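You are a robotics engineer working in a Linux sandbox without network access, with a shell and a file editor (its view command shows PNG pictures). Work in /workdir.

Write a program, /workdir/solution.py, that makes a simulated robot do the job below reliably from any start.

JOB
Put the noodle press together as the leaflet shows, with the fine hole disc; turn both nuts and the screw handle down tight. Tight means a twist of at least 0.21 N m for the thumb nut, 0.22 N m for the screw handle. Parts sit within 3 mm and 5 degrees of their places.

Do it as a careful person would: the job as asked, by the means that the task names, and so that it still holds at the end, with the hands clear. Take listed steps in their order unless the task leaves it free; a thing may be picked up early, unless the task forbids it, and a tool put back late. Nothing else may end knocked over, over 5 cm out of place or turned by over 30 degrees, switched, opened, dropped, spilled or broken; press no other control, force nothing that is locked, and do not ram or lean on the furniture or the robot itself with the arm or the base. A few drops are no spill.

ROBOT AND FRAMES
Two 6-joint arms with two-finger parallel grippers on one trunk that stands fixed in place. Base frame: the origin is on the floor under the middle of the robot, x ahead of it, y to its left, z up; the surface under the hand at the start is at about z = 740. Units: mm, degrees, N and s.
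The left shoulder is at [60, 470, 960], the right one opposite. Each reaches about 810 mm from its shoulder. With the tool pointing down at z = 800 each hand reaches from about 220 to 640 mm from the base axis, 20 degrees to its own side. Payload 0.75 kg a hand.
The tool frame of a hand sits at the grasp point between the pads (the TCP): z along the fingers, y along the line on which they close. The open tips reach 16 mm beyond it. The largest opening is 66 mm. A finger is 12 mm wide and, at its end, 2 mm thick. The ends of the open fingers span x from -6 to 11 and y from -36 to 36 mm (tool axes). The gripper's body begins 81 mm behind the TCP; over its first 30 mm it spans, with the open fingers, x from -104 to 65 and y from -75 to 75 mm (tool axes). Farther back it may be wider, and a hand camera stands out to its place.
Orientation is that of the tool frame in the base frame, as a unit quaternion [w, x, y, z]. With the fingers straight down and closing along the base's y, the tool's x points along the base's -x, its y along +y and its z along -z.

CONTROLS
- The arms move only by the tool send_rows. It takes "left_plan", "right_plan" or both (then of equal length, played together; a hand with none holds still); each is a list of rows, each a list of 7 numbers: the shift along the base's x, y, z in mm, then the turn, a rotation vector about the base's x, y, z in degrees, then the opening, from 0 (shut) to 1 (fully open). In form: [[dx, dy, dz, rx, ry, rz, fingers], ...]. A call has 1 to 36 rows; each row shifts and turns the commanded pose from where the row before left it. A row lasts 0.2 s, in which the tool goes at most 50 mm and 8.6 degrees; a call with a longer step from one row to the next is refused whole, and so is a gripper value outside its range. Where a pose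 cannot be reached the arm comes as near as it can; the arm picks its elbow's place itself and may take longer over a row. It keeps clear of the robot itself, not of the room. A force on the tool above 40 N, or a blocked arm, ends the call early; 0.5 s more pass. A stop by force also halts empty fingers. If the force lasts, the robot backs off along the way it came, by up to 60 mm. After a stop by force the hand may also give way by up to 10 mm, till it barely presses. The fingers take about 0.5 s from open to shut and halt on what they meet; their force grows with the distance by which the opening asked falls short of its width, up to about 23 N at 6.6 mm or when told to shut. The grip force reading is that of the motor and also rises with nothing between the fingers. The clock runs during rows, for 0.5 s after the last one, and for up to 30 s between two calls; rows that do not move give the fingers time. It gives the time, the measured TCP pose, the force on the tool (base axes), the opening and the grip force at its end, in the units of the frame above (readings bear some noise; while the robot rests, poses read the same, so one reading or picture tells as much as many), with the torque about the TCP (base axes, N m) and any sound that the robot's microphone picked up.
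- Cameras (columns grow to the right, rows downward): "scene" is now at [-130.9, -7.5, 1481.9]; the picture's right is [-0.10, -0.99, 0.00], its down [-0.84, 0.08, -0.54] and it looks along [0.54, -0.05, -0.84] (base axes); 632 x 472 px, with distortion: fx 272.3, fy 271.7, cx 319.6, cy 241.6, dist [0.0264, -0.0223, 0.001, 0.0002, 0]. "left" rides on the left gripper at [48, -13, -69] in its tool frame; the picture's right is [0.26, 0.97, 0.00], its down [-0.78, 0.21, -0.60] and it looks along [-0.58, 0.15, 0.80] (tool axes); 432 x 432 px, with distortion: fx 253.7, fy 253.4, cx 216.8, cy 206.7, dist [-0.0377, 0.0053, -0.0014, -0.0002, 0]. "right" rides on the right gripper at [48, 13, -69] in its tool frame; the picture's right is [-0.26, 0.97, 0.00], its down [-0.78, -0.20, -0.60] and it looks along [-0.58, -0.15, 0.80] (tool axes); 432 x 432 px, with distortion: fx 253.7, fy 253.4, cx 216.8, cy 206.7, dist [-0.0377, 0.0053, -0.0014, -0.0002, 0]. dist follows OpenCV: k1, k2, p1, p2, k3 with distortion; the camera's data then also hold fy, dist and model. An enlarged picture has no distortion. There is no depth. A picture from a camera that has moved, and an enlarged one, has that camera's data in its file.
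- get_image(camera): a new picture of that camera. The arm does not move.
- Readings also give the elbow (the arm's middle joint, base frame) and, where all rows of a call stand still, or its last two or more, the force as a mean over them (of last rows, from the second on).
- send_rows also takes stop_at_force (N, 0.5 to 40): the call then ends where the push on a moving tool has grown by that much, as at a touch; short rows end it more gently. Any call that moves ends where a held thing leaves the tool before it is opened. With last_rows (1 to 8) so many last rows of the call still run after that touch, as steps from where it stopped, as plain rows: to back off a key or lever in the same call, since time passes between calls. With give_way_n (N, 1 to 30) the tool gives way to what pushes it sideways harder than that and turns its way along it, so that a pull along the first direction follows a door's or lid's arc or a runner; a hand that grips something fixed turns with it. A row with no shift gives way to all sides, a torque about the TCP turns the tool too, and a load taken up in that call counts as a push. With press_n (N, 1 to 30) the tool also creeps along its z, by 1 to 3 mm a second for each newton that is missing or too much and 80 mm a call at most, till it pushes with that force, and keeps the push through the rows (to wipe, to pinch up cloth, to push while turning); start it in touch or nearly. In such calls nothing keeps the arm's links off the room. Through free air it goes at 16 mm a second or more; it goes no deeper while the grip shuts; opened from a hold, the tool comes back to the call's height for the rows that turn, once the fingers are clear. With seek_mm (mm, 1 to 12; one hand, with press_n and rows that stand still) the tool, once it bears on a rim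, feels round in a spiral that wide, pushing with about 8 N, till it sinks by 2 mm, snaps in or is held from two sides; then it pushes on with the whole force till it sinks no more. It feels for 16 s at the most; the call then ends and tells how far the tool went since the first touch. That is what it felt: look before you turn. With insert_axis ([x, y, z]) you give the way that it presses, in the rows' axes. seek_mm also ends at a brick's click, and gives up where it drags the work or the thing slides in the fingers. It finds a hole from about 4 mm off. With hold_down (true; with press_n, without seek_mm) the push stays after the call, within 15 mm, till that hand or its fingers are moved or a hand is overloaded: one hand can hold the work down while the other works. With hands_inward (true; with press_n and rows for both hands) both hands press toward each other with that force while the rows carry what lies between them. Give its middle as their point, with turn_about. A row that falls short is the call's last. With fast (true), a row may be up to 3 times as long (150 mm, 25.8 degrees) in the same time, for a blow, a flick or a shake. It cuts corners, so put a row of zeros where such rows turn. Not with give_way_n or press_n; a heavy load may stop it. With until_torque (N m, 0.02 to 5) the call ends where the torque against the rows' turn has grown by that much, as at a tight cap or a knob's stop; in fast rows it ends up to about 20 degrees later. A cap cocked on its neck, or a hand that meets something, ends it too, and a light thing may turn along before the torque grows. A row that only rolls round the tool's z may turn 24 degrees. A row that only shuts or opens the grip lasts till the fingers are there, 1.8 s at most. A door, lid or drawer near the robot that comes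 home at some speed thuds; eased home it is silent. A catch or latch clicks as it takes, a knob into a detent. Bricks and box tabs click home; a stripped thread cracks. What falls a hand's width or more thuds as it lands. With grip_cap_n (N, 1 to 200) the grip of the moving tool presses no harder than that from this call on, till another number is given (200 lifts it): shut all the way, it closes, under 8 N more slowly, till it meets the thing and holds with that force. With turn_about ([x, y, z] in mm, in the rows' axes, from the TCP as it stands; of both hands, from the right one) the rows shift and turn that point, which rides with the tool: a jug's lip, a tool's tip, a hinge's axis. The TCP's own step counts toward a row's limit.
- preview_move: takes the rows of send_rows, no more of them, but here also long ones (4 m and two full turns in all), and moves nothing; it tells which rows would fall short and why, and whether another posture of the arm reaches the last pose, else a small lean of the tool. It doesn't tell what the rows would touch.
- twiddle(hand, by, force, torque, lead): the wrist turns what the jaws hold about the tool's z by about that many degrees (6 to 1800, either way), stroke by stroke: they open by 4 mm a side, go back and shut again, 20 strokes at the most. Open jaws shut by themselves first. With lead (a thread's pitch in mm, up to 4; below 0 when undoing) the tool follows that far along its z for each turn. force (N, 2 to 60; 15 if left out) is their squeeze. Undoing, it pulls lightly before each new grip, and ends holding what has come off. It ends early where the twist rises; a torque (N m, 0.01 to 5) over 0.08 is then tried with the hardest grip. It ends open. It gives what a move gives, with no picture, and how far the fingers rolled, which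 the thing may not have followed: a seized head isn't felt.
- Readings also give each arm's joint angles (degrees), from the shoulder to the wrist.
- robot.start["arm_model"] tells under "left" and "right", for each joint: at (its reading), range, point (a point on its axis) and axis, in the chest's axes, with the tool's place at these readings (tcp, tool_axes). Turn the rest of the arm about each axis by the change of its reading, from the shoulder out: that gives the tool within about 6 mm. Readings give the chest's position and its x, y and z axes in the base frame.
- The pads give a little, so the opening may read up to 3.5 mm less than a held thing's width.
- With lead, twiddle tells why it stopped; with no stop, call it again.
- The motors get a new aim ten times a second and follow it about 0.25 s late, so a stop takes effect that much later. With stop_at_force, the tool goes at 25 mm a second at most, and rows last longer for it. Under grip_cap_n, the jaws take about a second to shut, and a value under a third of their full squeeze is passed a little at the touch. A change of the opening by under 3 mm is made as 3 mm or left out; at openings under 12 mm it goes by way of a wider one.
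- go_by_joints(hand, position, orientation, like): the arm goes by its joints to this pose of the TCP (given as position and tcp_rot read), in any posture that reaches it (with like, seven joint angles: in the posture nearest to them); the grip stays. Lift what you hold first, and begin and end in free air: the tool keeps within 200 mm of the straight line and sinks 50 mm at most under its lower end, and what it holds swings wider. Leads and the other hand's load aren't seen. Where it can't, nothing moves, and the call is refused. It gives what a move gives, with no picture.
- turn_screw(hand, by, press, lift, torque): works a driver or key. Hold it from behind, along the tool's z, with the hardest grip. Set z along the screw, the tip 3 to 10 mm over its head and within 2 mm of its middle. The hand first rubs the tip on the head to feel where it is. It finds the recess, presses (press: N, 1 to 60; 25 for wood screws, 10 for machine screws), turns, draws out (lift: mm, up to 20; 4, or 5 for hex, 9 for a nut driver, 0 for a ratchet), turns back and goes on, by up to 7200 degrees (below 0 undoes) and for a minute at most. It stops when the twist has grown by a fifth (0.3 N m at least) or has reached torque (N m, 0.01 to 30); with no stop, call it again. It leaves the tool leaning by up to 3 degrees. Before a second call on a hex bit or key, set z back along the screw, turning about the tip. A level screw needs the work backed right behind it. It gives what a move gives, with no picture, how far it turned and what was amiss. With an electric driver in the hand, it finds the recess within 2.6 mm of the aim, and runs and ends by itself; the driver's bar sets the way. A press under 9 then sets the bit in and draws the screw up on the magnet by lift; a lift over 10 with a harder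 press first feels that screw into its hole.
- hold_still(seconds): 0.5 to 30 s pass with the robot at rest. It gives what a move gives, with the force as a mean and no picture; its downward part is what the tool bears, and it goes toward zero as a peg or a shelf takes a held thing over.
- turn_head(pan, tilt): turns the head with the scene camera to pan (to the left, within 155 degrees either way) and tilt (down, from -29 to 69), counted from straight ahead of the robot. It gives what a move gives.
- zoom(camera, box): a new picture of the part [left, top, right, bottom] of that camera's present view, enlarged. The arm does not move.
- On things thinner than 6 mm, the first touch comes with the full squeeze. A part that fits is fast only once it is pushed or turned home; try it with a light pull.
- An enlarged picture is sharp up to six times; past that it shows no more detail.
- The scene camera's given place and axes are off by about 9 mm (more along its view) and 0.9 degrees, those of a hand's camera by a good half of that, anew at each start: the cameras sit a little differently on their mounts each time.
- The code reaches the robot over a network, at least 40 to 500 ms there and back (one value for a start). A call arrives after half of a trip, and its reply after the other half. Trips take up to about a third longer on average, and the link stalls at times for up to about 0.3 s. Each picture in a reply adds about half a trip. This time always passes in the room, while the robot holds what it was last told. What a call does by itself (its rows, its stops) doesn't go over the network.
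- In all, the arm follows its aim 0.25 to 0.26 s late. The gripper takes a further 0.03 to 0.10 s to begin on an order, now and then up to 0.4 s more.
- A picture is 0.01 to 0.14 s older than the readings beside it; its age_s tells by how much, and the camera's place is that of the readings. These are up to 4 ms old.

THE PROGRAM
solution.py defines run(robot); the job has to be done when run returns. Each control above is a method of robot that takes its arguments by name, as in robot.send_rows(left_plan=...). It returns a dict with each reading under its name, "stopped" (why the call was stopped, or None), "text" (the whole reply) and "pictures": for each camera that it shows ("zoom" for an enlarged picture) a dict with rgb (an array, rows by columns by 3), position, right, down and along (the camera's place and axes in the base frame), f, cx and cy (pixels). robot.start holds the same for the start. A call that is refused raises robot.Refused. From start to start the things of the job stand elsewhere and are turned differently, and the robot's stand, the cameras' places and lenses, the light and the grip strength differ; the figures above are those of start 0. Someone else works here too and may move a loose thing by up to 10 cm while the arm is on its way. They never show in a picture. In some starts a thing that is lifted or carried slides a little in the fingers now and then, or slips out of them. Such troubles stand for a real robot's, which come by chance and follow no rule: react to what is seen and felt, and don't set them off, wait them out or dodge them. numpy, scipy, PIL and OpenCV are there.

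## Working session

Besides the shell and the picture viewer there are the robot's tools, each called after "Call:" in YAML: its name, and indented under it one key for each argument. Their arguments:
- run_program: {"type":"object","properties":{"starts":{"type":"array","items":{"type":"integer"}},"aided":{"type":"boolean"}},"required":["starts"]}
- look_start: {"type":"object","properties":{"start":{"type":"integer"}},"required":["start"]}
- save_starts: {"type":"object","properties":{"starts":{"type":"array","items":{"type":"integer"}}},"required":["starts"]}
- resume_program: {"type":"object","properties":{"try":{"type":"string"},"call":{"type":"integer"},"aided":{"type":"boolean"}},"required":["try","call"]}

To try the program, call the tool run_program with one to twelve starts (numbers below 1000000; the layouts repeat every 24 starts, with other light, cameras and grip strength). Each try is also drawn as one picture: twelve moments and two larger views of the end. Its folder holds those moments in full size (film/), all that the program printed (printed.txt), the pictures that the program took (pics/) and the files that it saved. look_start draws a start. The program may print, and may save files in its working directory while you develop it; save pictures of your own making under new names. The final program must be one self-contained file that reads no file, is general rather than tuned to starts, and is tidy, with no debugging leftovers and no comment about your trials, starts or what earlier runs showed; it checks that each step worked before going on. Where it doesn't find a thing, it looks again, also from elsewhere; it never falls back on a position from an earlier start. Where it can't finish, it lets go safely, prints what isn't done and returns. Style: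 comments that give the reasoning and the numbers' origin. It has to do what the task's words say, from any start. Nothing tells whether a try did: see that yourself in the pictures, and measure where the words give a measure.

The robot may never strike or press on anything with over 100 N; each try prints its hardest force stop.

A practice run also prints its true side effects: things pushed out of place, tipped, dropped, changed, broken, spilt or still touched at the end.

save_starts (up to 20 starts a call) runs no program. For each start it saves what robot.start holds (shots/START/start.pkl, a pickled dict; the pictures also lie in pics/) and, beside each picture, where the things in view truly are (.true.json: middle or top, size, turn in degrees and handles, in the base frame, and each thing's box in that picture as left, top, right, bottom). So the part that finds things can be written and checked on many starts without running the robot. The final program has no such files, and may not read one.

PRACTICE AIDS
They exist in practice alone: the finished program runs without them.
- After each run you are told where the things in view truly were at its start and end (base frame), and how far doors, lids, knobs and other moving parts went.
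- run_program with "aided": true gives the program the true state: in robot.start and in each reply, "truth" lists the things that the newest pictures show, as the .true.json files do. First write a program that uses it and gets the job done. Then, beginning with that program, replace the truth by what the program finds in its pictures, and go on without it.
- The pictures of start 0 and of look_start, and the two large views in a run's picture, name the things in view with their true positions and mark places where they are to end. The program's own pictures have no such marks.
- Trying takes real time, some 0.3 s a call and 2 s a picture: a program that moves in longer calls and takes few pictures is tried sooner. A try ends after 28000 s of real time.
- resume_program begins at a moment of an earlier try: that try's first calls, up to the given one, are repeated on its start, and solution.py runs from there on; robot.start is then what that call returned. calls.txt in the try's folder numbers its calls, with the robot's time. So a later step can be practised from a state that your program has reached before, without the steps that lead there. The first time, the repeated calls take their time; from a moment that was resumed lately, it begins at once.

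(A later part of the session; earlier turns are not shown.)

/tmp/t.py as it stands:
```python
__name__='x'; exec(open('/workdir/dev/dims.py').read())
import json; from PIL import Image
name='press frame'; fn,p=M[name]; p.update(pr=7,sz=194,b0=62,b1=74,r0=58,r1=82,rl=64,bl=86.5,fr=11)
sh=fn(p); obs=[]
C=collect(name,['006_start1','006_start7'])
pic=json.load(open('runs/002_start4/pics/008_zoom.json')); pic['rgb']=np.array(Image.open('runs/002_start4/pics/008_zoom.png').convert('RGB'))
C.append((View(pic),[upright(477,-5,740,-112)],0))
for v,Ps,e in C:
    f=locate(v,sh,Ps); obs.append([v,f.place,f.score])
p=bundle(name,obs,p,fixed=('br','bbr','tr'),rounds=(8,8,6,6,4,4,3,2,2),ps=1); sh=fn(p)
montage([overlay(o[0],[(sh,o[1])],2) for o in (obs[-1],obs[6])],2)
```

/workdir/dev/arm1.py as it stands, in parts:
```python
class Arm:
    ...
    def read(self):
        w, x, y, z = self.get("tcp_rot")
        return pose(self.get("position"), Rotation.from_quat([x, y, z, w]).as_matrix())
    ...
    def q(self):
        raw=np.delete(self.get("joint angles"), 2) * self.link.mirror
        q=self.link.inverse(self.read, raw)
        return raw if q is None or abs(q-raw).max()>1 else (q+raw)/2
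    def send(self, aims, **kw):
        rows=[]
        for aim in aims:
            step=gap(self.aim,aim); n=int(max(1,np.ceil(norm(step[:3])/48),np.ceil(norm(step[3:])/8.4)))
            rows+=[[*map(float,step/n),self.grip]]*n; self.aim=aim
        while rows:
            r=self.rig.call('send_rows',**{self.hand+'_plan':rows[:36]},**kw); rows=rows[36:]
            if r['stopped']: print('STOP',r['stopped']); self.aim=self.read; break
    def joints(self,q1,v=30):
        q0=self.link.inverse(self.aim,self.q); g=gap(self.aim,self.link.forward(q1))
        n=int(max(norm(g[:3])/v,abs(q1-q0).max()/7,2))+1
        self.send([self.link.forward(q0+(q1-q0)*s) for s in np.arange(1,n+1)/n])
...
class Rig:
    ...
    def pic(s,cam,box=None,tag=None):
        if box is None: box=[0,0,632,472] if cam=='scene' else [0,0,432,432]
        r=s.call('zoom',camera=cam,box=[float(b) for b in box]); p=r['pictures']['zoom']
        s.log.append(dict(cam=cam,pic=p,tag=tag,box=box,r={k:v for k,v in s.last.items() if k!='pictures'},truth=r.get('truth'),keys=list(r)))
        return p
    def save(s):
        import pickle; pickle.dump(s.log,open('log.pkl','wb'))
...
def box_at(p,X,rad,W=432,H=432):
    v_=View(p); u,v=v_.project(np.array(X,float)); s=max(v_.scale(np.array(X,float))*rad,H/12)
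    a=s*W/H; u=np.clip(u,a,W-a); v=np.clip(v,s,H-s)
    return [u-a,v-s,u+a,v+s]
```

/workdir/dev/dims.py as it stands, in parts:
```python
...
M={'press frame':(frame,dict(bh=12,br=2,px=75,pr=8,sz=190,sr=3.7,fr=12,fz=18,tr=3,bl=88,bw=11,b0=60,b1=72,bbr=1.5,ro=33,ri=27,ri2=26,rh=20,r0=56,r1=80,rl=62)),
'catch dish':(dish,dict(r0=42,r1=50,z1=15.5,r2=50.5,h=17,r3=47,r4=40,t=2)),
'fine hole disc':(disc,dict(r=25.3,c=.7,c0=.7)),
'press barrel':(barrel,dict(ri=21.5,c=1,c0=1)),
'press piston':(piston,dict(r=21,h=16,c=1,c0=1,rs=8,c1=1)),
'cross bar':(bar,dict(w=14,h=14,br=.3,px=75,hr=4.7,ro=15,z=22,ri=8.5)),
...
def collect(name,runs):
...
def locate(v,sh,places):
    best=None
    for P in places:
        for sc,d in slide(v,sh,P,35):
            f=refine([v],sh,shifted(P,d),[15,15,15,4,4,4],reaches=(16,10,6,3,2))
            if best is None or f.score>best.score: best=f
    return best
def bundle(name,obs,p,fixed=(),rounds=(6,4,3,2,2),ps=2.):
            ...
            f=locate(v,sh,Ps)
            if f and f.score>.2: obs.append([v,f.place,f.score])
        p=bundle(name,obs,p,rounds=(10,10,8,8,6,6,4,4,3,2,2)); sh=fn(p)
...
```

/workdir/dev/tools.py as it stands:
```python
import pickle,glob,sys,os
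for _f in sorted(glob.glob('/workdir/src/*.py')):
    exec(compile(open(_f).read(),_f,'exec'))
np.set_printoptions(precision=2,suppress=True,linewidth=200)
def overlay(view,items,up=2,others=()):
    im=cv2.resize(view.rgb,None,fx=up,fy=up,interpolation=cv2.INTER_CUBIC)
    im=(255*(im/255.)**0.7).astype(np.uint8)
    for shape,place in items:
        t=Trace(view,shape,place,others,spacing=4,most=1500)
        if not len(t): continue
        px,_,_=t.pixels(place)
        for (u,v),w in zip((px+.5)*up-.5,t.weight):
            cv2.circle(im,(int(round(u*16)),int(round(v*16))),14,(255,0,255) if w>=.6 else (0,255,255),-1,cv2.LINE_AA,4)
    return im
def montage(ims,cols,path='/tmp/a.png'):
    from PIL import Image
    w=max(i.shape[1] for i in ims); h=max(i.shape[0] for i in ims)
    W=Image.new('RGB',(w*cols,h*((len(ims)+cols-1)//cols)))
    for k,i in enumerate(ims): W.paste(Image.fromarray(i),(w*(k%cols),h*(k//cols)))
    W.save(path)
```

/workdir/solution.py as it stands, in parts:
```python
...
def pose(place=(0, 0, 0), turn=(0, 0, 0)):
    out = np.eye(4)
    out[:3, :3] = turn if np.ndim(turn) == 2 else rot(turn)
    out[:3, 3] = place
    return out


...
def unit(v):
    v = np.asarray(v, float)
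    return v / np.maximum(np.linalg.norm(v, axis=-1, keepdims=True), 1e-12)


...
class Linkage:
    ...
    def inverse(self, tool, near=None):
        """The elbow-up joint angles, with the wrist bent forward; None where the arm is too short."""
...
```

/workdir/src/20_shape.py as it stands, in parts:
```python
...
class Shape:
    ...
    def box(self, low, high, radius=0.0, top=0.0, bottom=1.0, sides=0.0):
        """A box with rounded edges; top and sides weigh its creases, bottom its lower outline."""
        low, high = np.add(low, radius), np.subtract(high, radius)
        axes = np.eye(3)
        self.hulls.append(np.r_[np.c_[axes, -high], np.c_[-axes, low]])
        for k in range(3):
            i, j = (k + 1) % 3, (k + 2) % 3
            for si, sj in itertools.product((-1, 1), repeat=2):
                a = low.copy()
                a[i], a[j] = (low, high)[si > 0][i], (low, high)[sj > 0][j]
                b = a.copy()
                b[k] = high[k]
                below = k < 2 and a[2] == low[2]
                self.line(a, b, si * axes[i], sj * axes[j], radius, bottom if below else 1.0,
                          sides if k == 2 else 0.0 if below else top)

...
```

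View /tmp/a.png

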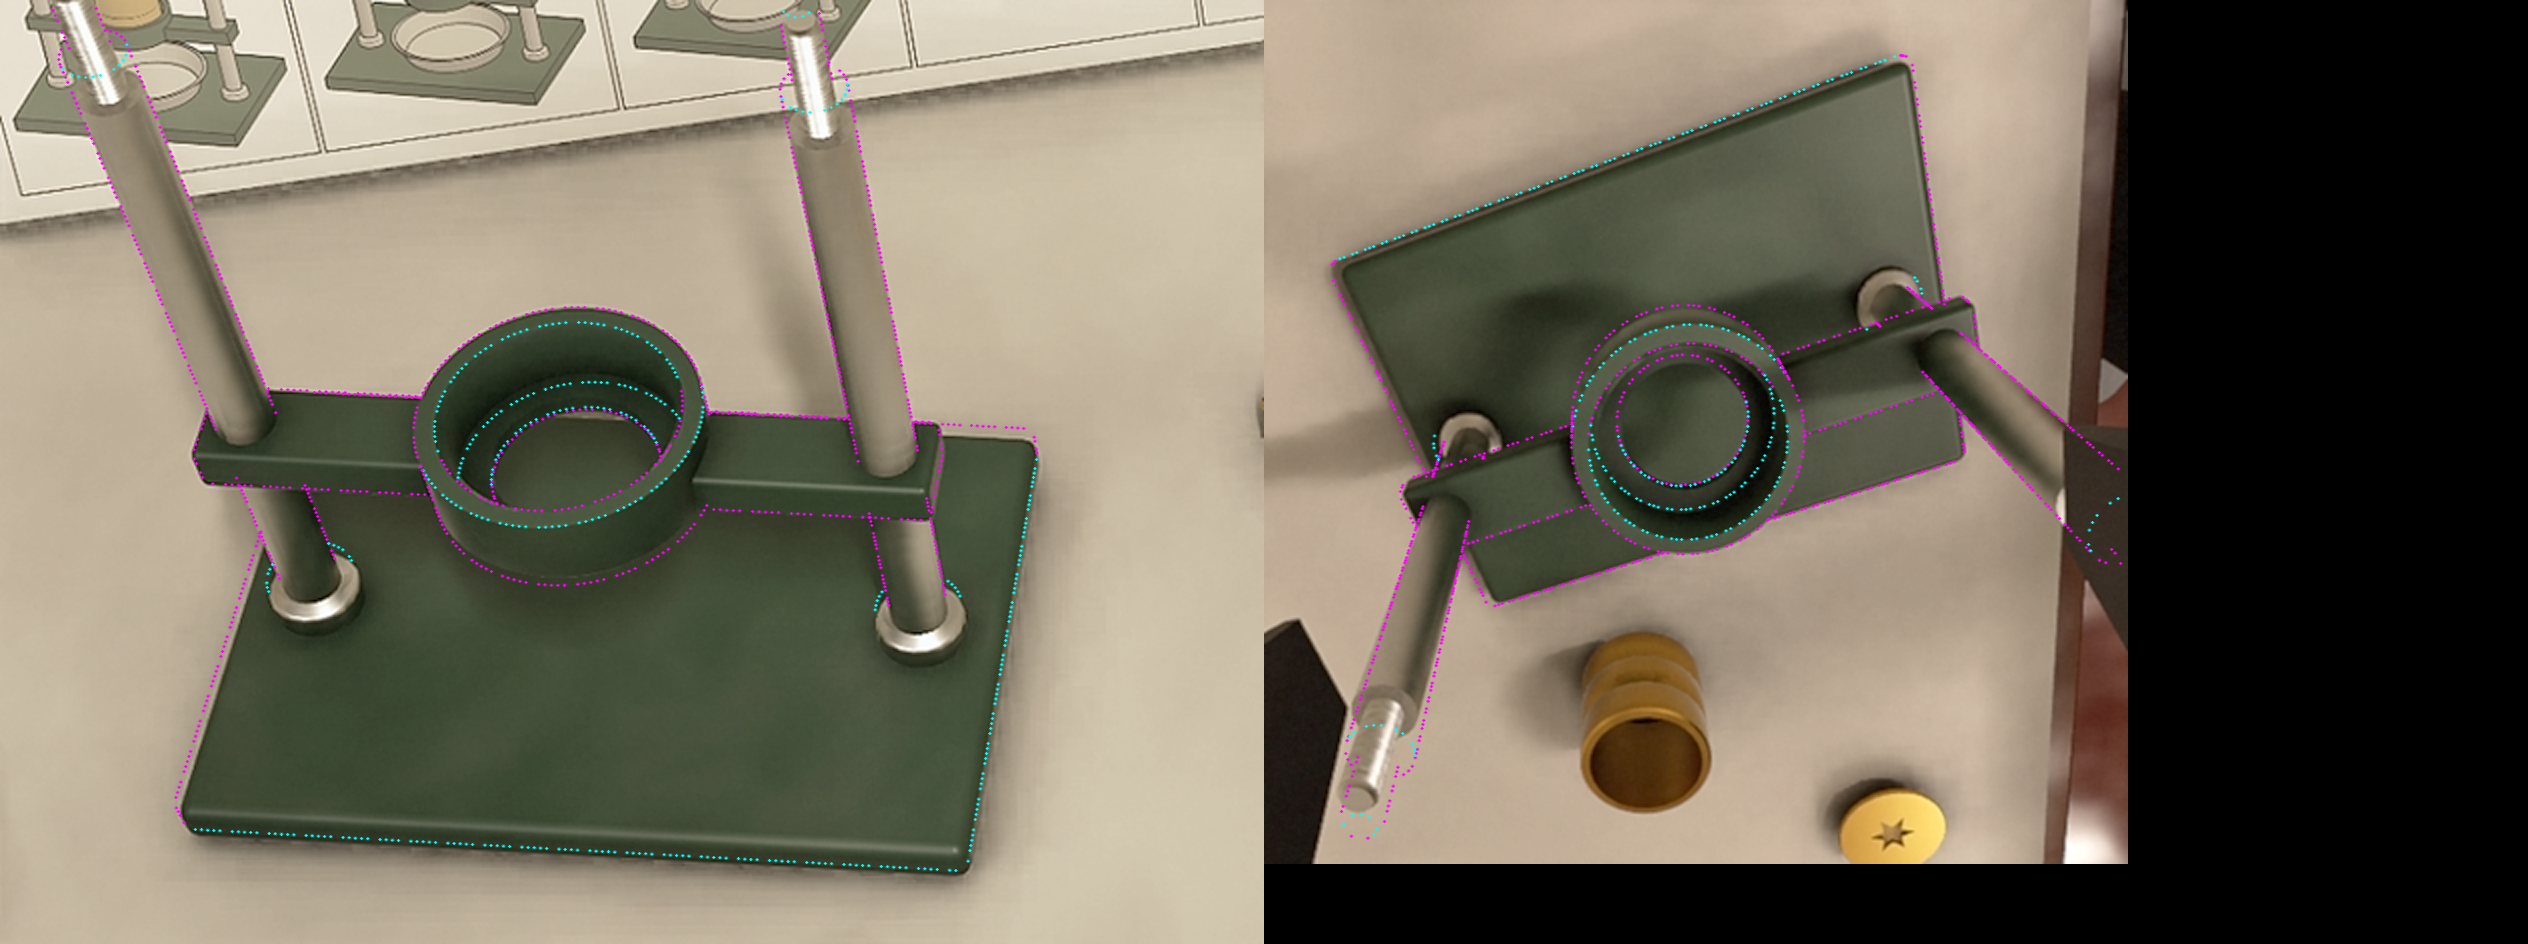

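```bash
cd /workdir; sed -i 's/low, high = np.add(low, radius), np.subtract(high, radius)/low, high = np.add(low, radius, dtype=float), np.subtract(high, radius, dtype=float)/' src/40_fit.py src/20_shape.py
sed -i "s/p.update(pr=7,sz=194,b0=62,b1=74,r0=58,r1=82,rl=64,bl=86.5,fr=11)/p.update(pr=7,sz=192,b0=70,b1=82,r0=68,r1=90,rl=74,bl=86,fr=11,ri=28.3,ri2=26.5,bh=10,fz=16)/; s/fixed=('br','bbr','tr')/fixed=('tr',)/; s/^montage.*/pickle.dump(p,open('\/tmp\/frame.pk','wb')); montage([overlay(o[0],[(sh,o[1])],2)[:,300:1164] for o in (obs[-1],)]+[overlay(o[0],[(sh,o[1])],2) for o in (obs[6],)],2)/" /tmp/t.py; python3 /tmp/t.py; python3 dev/dims.py 'catch dish' 'fine hole disc' 'press barrel' 'press piston' 'cross bar' 'thumb nut' 2>&1 | tail; cp /tmp/a.png /tmp/b.png;  python3 /tmp/t.py >/dev/null
```

```text
press frame {'bh': (12.94, 0.54), 'br': (4.04, 0.52), 'px': (75.6, 0.12), 'pr': (6.92, 0.02), 'sz': (189.34, 0.34), 'sr': (3.96, 0.08), 'fr': (10.9, 0.31), 'fz': (18.14, 0.81), 'bl': (86.47, 0.17), 'bw': (10.87, 0.09), 'b0': (69.51, 0.41), 'b1': (81.79, 0.4), 'bbr': (2.04, 0.5), 'ro': (33.18, 0.06), 'ri': (28.5, 0.07), 'ri2': (26.33, 0.19), 'rh': (19.0, 0.09), 'r0': (69.29, 0.34), 'r1': (89.69, 0.25), 'rl': (73.67, 0.35)} [0.87 0.75 0.78 0.7  0.87 0.86 0.86 0.8  0.82]
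    p=bundle(name,obs,p,rounds=(10,10,8,8,6,6,4,4,3,2,2)); sh=fn(p)
  File "/workdir/dev/dims.py", line 77, in bundle
    t=Trace(v,sh,P); t.search(P,reach); dist,lk,dr,w=t.misfit(P,max(.8,reach/3))
                     ~~~~~~~~^^^^^^^^^
  File "/workdir/src/40_fit.py", line 108, in search
    profile = self.view.sample(grid).mean(2)
              ~~~~~~~~~~~~~~~~^^^^^^
  File "/workdir/src/40_fit.py", line 43, in sample
    flat = pixel.reshape(len(pixel), -1, 2)
ValueError: cannot reshape array of size 0 into shape (0,newaxis,2)
```

```bash
cd /workdir; sed -i 's/t=Trace(v,sh,P); t.search(P,reach)/t=Trace(v,sh,P)\n            if len(t)<5: continue\n            t.search(P,reach)/; s/if f and f.score>.2/if f and f.score>.3/' dev/dims.py; python3 dev/dims.py 'catch dish' 'fine hole disc' 'press barrel' 'press piston' 'cross bar' 'thumb nut' 2>&1 | tail; python3 -c "
from PIL import Image; i=Image.open('/tmp/a.png'); print(i.size)"
```

```text
catch dish {'r0': (41.15, 0.55), 'r1': (50.15, 0.45), 'z1': (15.86, 0.59), 'r2': (50.3, 0.44), 'h': (16.98, 0.49), 'r3': (47.23, 0.41), 'r4': (40.41, 0.35), 't': (1.1, 0.48)} [0.84 0.84 0.72 0.68 0.87 0.9  0.53 0.6  0.84]
fine hole disc {'r': (25.51, 0.5), 'c': (0.06, 0.31), 'c0': (2.94, 0.34)} [0.94 0.81 1.   0.96 0.9  0.98 0.   0.46]
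press barrel {'ri': (21.53, 0.03), 'c': (1.01, 0.07), 'c0': (1.48, 0.16)} [0.91 0.77 0.86 0.76 0.9  0.83 0.78 0.87 0.65]
press piston {'r': (20.79, 0.23), 'h': (21.92, 0.6), 'c': (1.03, 0.21), 'c0': (4.3, 0.78), 'rs': (8.82, 0.1), 'c1': (0.94, 0.07)} [0.76 0.49 0.47 0.94 0.89 0.88 0.8  0.95 0.92]
cross bar {'w': (14.58, 2.0), 'h': (13.13, 2.0), 'br': (-0.53, 2.0), 'px': (75.27, 2.0), 'hr': (4.77, 2.0), 'ro': (13.81, 0.18), 'z': (21.86, 1.93), 'ri': (8.23, 0.14)} [0.96 0.99 0.93 0.2  0.96 0.94 0.96 0.91]
thumb nut {'ri': (4.34, 0.01), 'rh': (9.59, 0.08), 'z0': (4.48, 0.06), 'r': (14.83, 0.03), 'c': (1.13, 0.09)} [0.69 0.95 0.62 0.56 0.61 0.59 0.58 0.6  0.89 0.89 0.59 0.55 0.73 0.54 0.6  0.62 0.58 0.63]
(1728, 1296)
```

View /tmp/a.png

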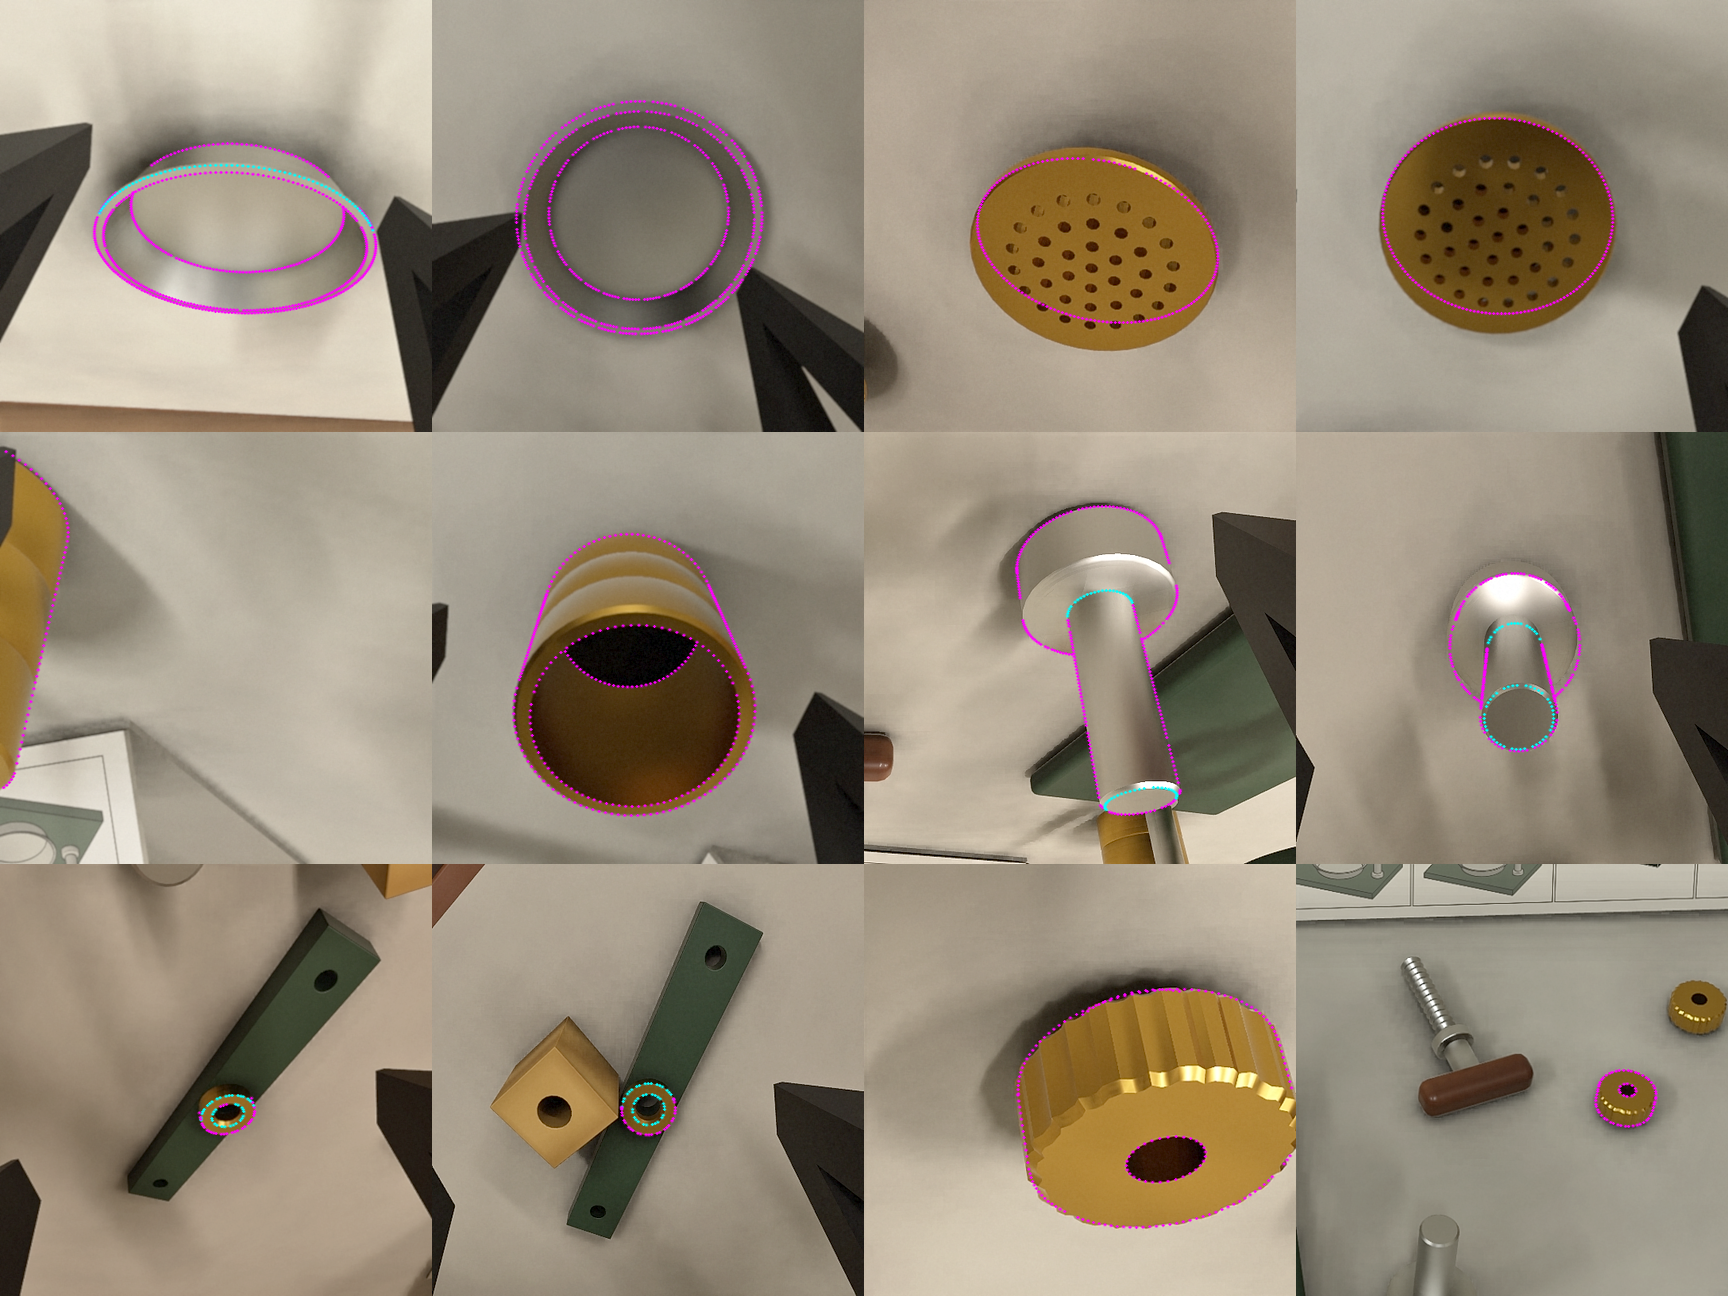

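```bash
cd /workdir; cat > /tmp/t.py <<'E'
__name__='x'; exec(open('/workdir/dev/dims.py').read())
ims=[]
for name,upd,fixed,show in (('fine hole disc',dict(r=25.5,c=.6,c0=.6),('r','c','c0'),[3]),('cross bar',dict(br=0,w=14,ro=14),('br',),[2,7]),('press piston',dict(h=20,rs=9,r=20.9),('c0','r','c','c1'),[8]),('screw handle',{},(),[4,5,6,7])):
    fn,p=M[name]; p.update(upd); sh=fn(p); obs=[]
    for v,Ps,e in collect(name,['006_start1','006_start7','007_start1']):
        f=locate(v,sh,Ps)
        if f and f.score>.3: obs.append([v,f.place,f.score])
    p=bundle(name,obs,p,fixed=fixed,rounds=(8,8,6,6,4,4,3,2,2),ps=.7); sh=fn(p)
    ims+=[overlay(obs[k][0],[(sh,obs[k][1])],1)[:432,:432] for k in show if k<len(obs)]
montage(ims,4)
E
python3 /tmp/t.py
```

```text
Traceback (most recent call last):
  File "/tmp/t.py", line 8, in <module>
    p=bundle(name,obs,p,fixed=fixed,rounds=(8,8,6,6,4,4,3,2,2),ps=.7); sh=fn(p)
  File "<string>", line 85, in bundle
ValueError: matmul: Input operand 1 has a mismatch in its core dimension 0, with gufunc signature (n?,k),(k,m?)->(n?,m?) (size 85 is different from 0)
```

View /tmp/a.png

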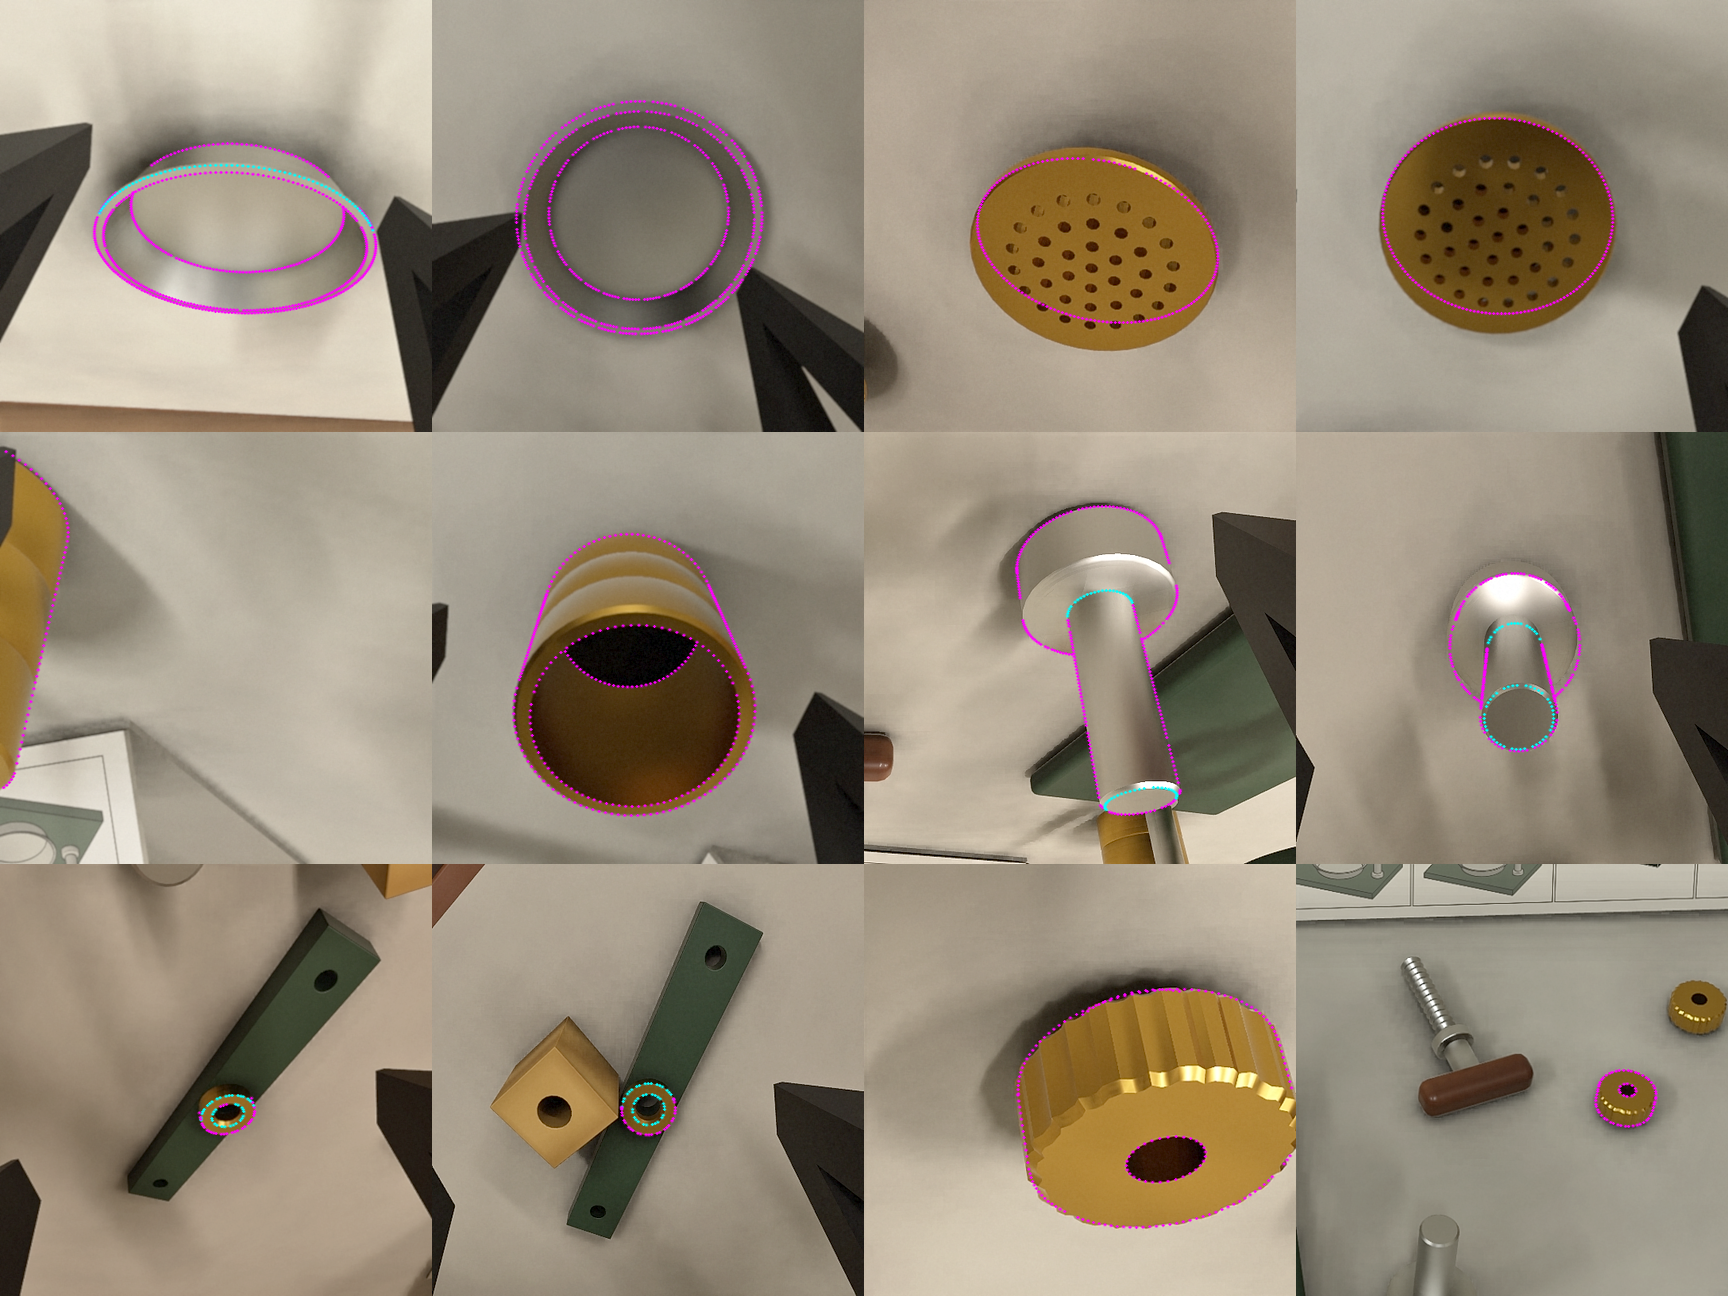

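```bash
cd /workdir; sed -i "s/('r','c','c0'),\[3\]/('r','c'),[3]/" /tmp/t.py; python3 /tmp/t.py
```

```text
fine hole disc {'c0': (2.21, 0.34)} [0.98 0.83 1.   0.89 0.95 0.95 1.   0.97]
cross bar {'w': (14.89, 0.04), 'h': (13.39, 0.16), 'px': (75.2, 0.1), 'hr': (4.79, 0.06), 'ro': (14.07, 0.07), 'z': (21.62, 0.23), 'ri': (8.4, 0.1)} [0.86 0.94 0.9  0.72 0.94 0.67 0.96 0.96]
press piston {'h': (20.08, 0.15), 'rs': (8.9, 0.03)} [0.74 0.49 0.79 0.82 0.84 0.85 0.78 0.8  0.65]
screw handle {'w': (9.05, 0.13), 'h0': (81.2, 0.14), 'br': (6.11, 0.31), 'tr': (5.84, 0.14), 'c0': (57.0, 0.13), 'c1': (62.77, 0.13), 'cr': (10.92, 0.06), 'nr': (7.08, 0.06), 'sr': (5.56, 0.06)} [0.78 0.75 0.81 0.6  0.67 0.53 0.78 0.8  0.79]
```

View /tmp/a.png

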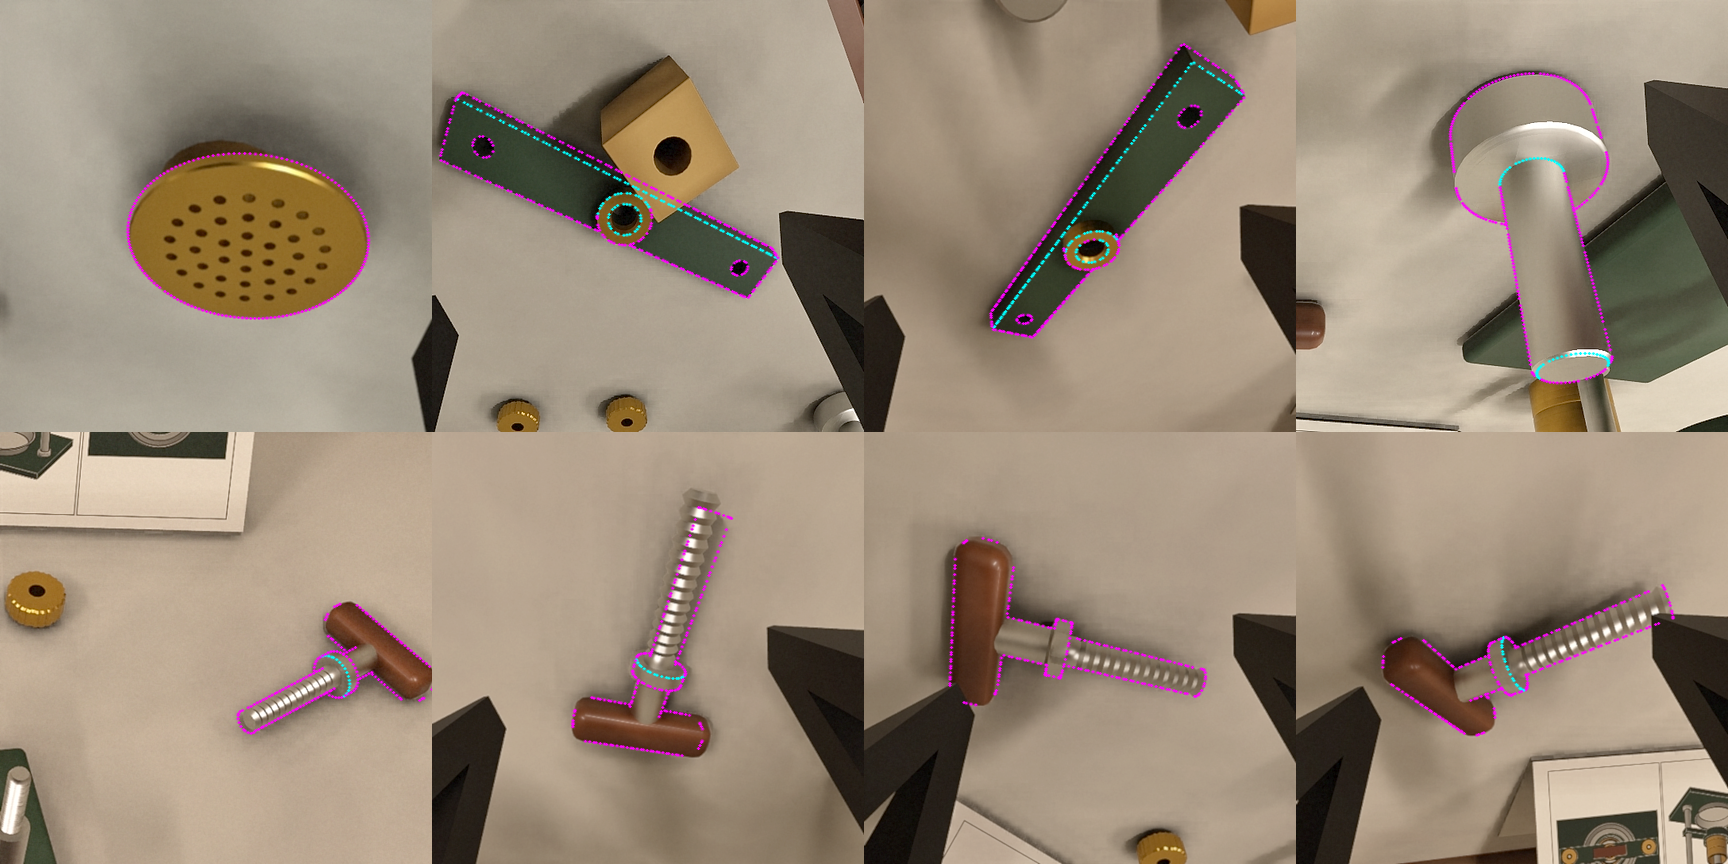

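```bash
cd /workdir
cat src/*.py dev/arm1.py - > solution.py <<'E'
def run(robot):
    rig=Rig(robot); A={h:Arm(rig,h) for h in('left','right')}
    for h,s in(('left',1),('right',-1)):
        a=A[h]; a.joints(np.array([-5*s,-5,100,0,90,0.]))
        for g in (1,.5,.15):
            a.grip=g; a.send([a.aim]*3)
            rig.pic(h,[40,100,392,432],'wide'); rig.pic(h,[110,100,330,300] if g==1 else [150,115,290,255],'tip')
        a.grip=1
    if robot.start['left_position'][0]==352.8:
        a=A['left']; sc=rig.pic('scene',tag='full'); eye=sc['position']
        P=np.array([380,120,920.]); v=unit(P+[0,60,0]-eye); z=unit(np.cross(v,np.cross([0,-1,0],v)))
        for x in (-v,np.cross(z,v),np.cross(v,z)):
            T=pose(P,np.c_[x,np.cross(z,x),z]); q=a.link.inverse(T); print(q)
            if abs(q[5])>170: continue
            a.joints(q); a.send([a.aim]*3)
            rig.pic('scene',box_at(sc,P-z*90,125,632,472),'hand')
    rig.save()
E
```

```text
(no output)
```

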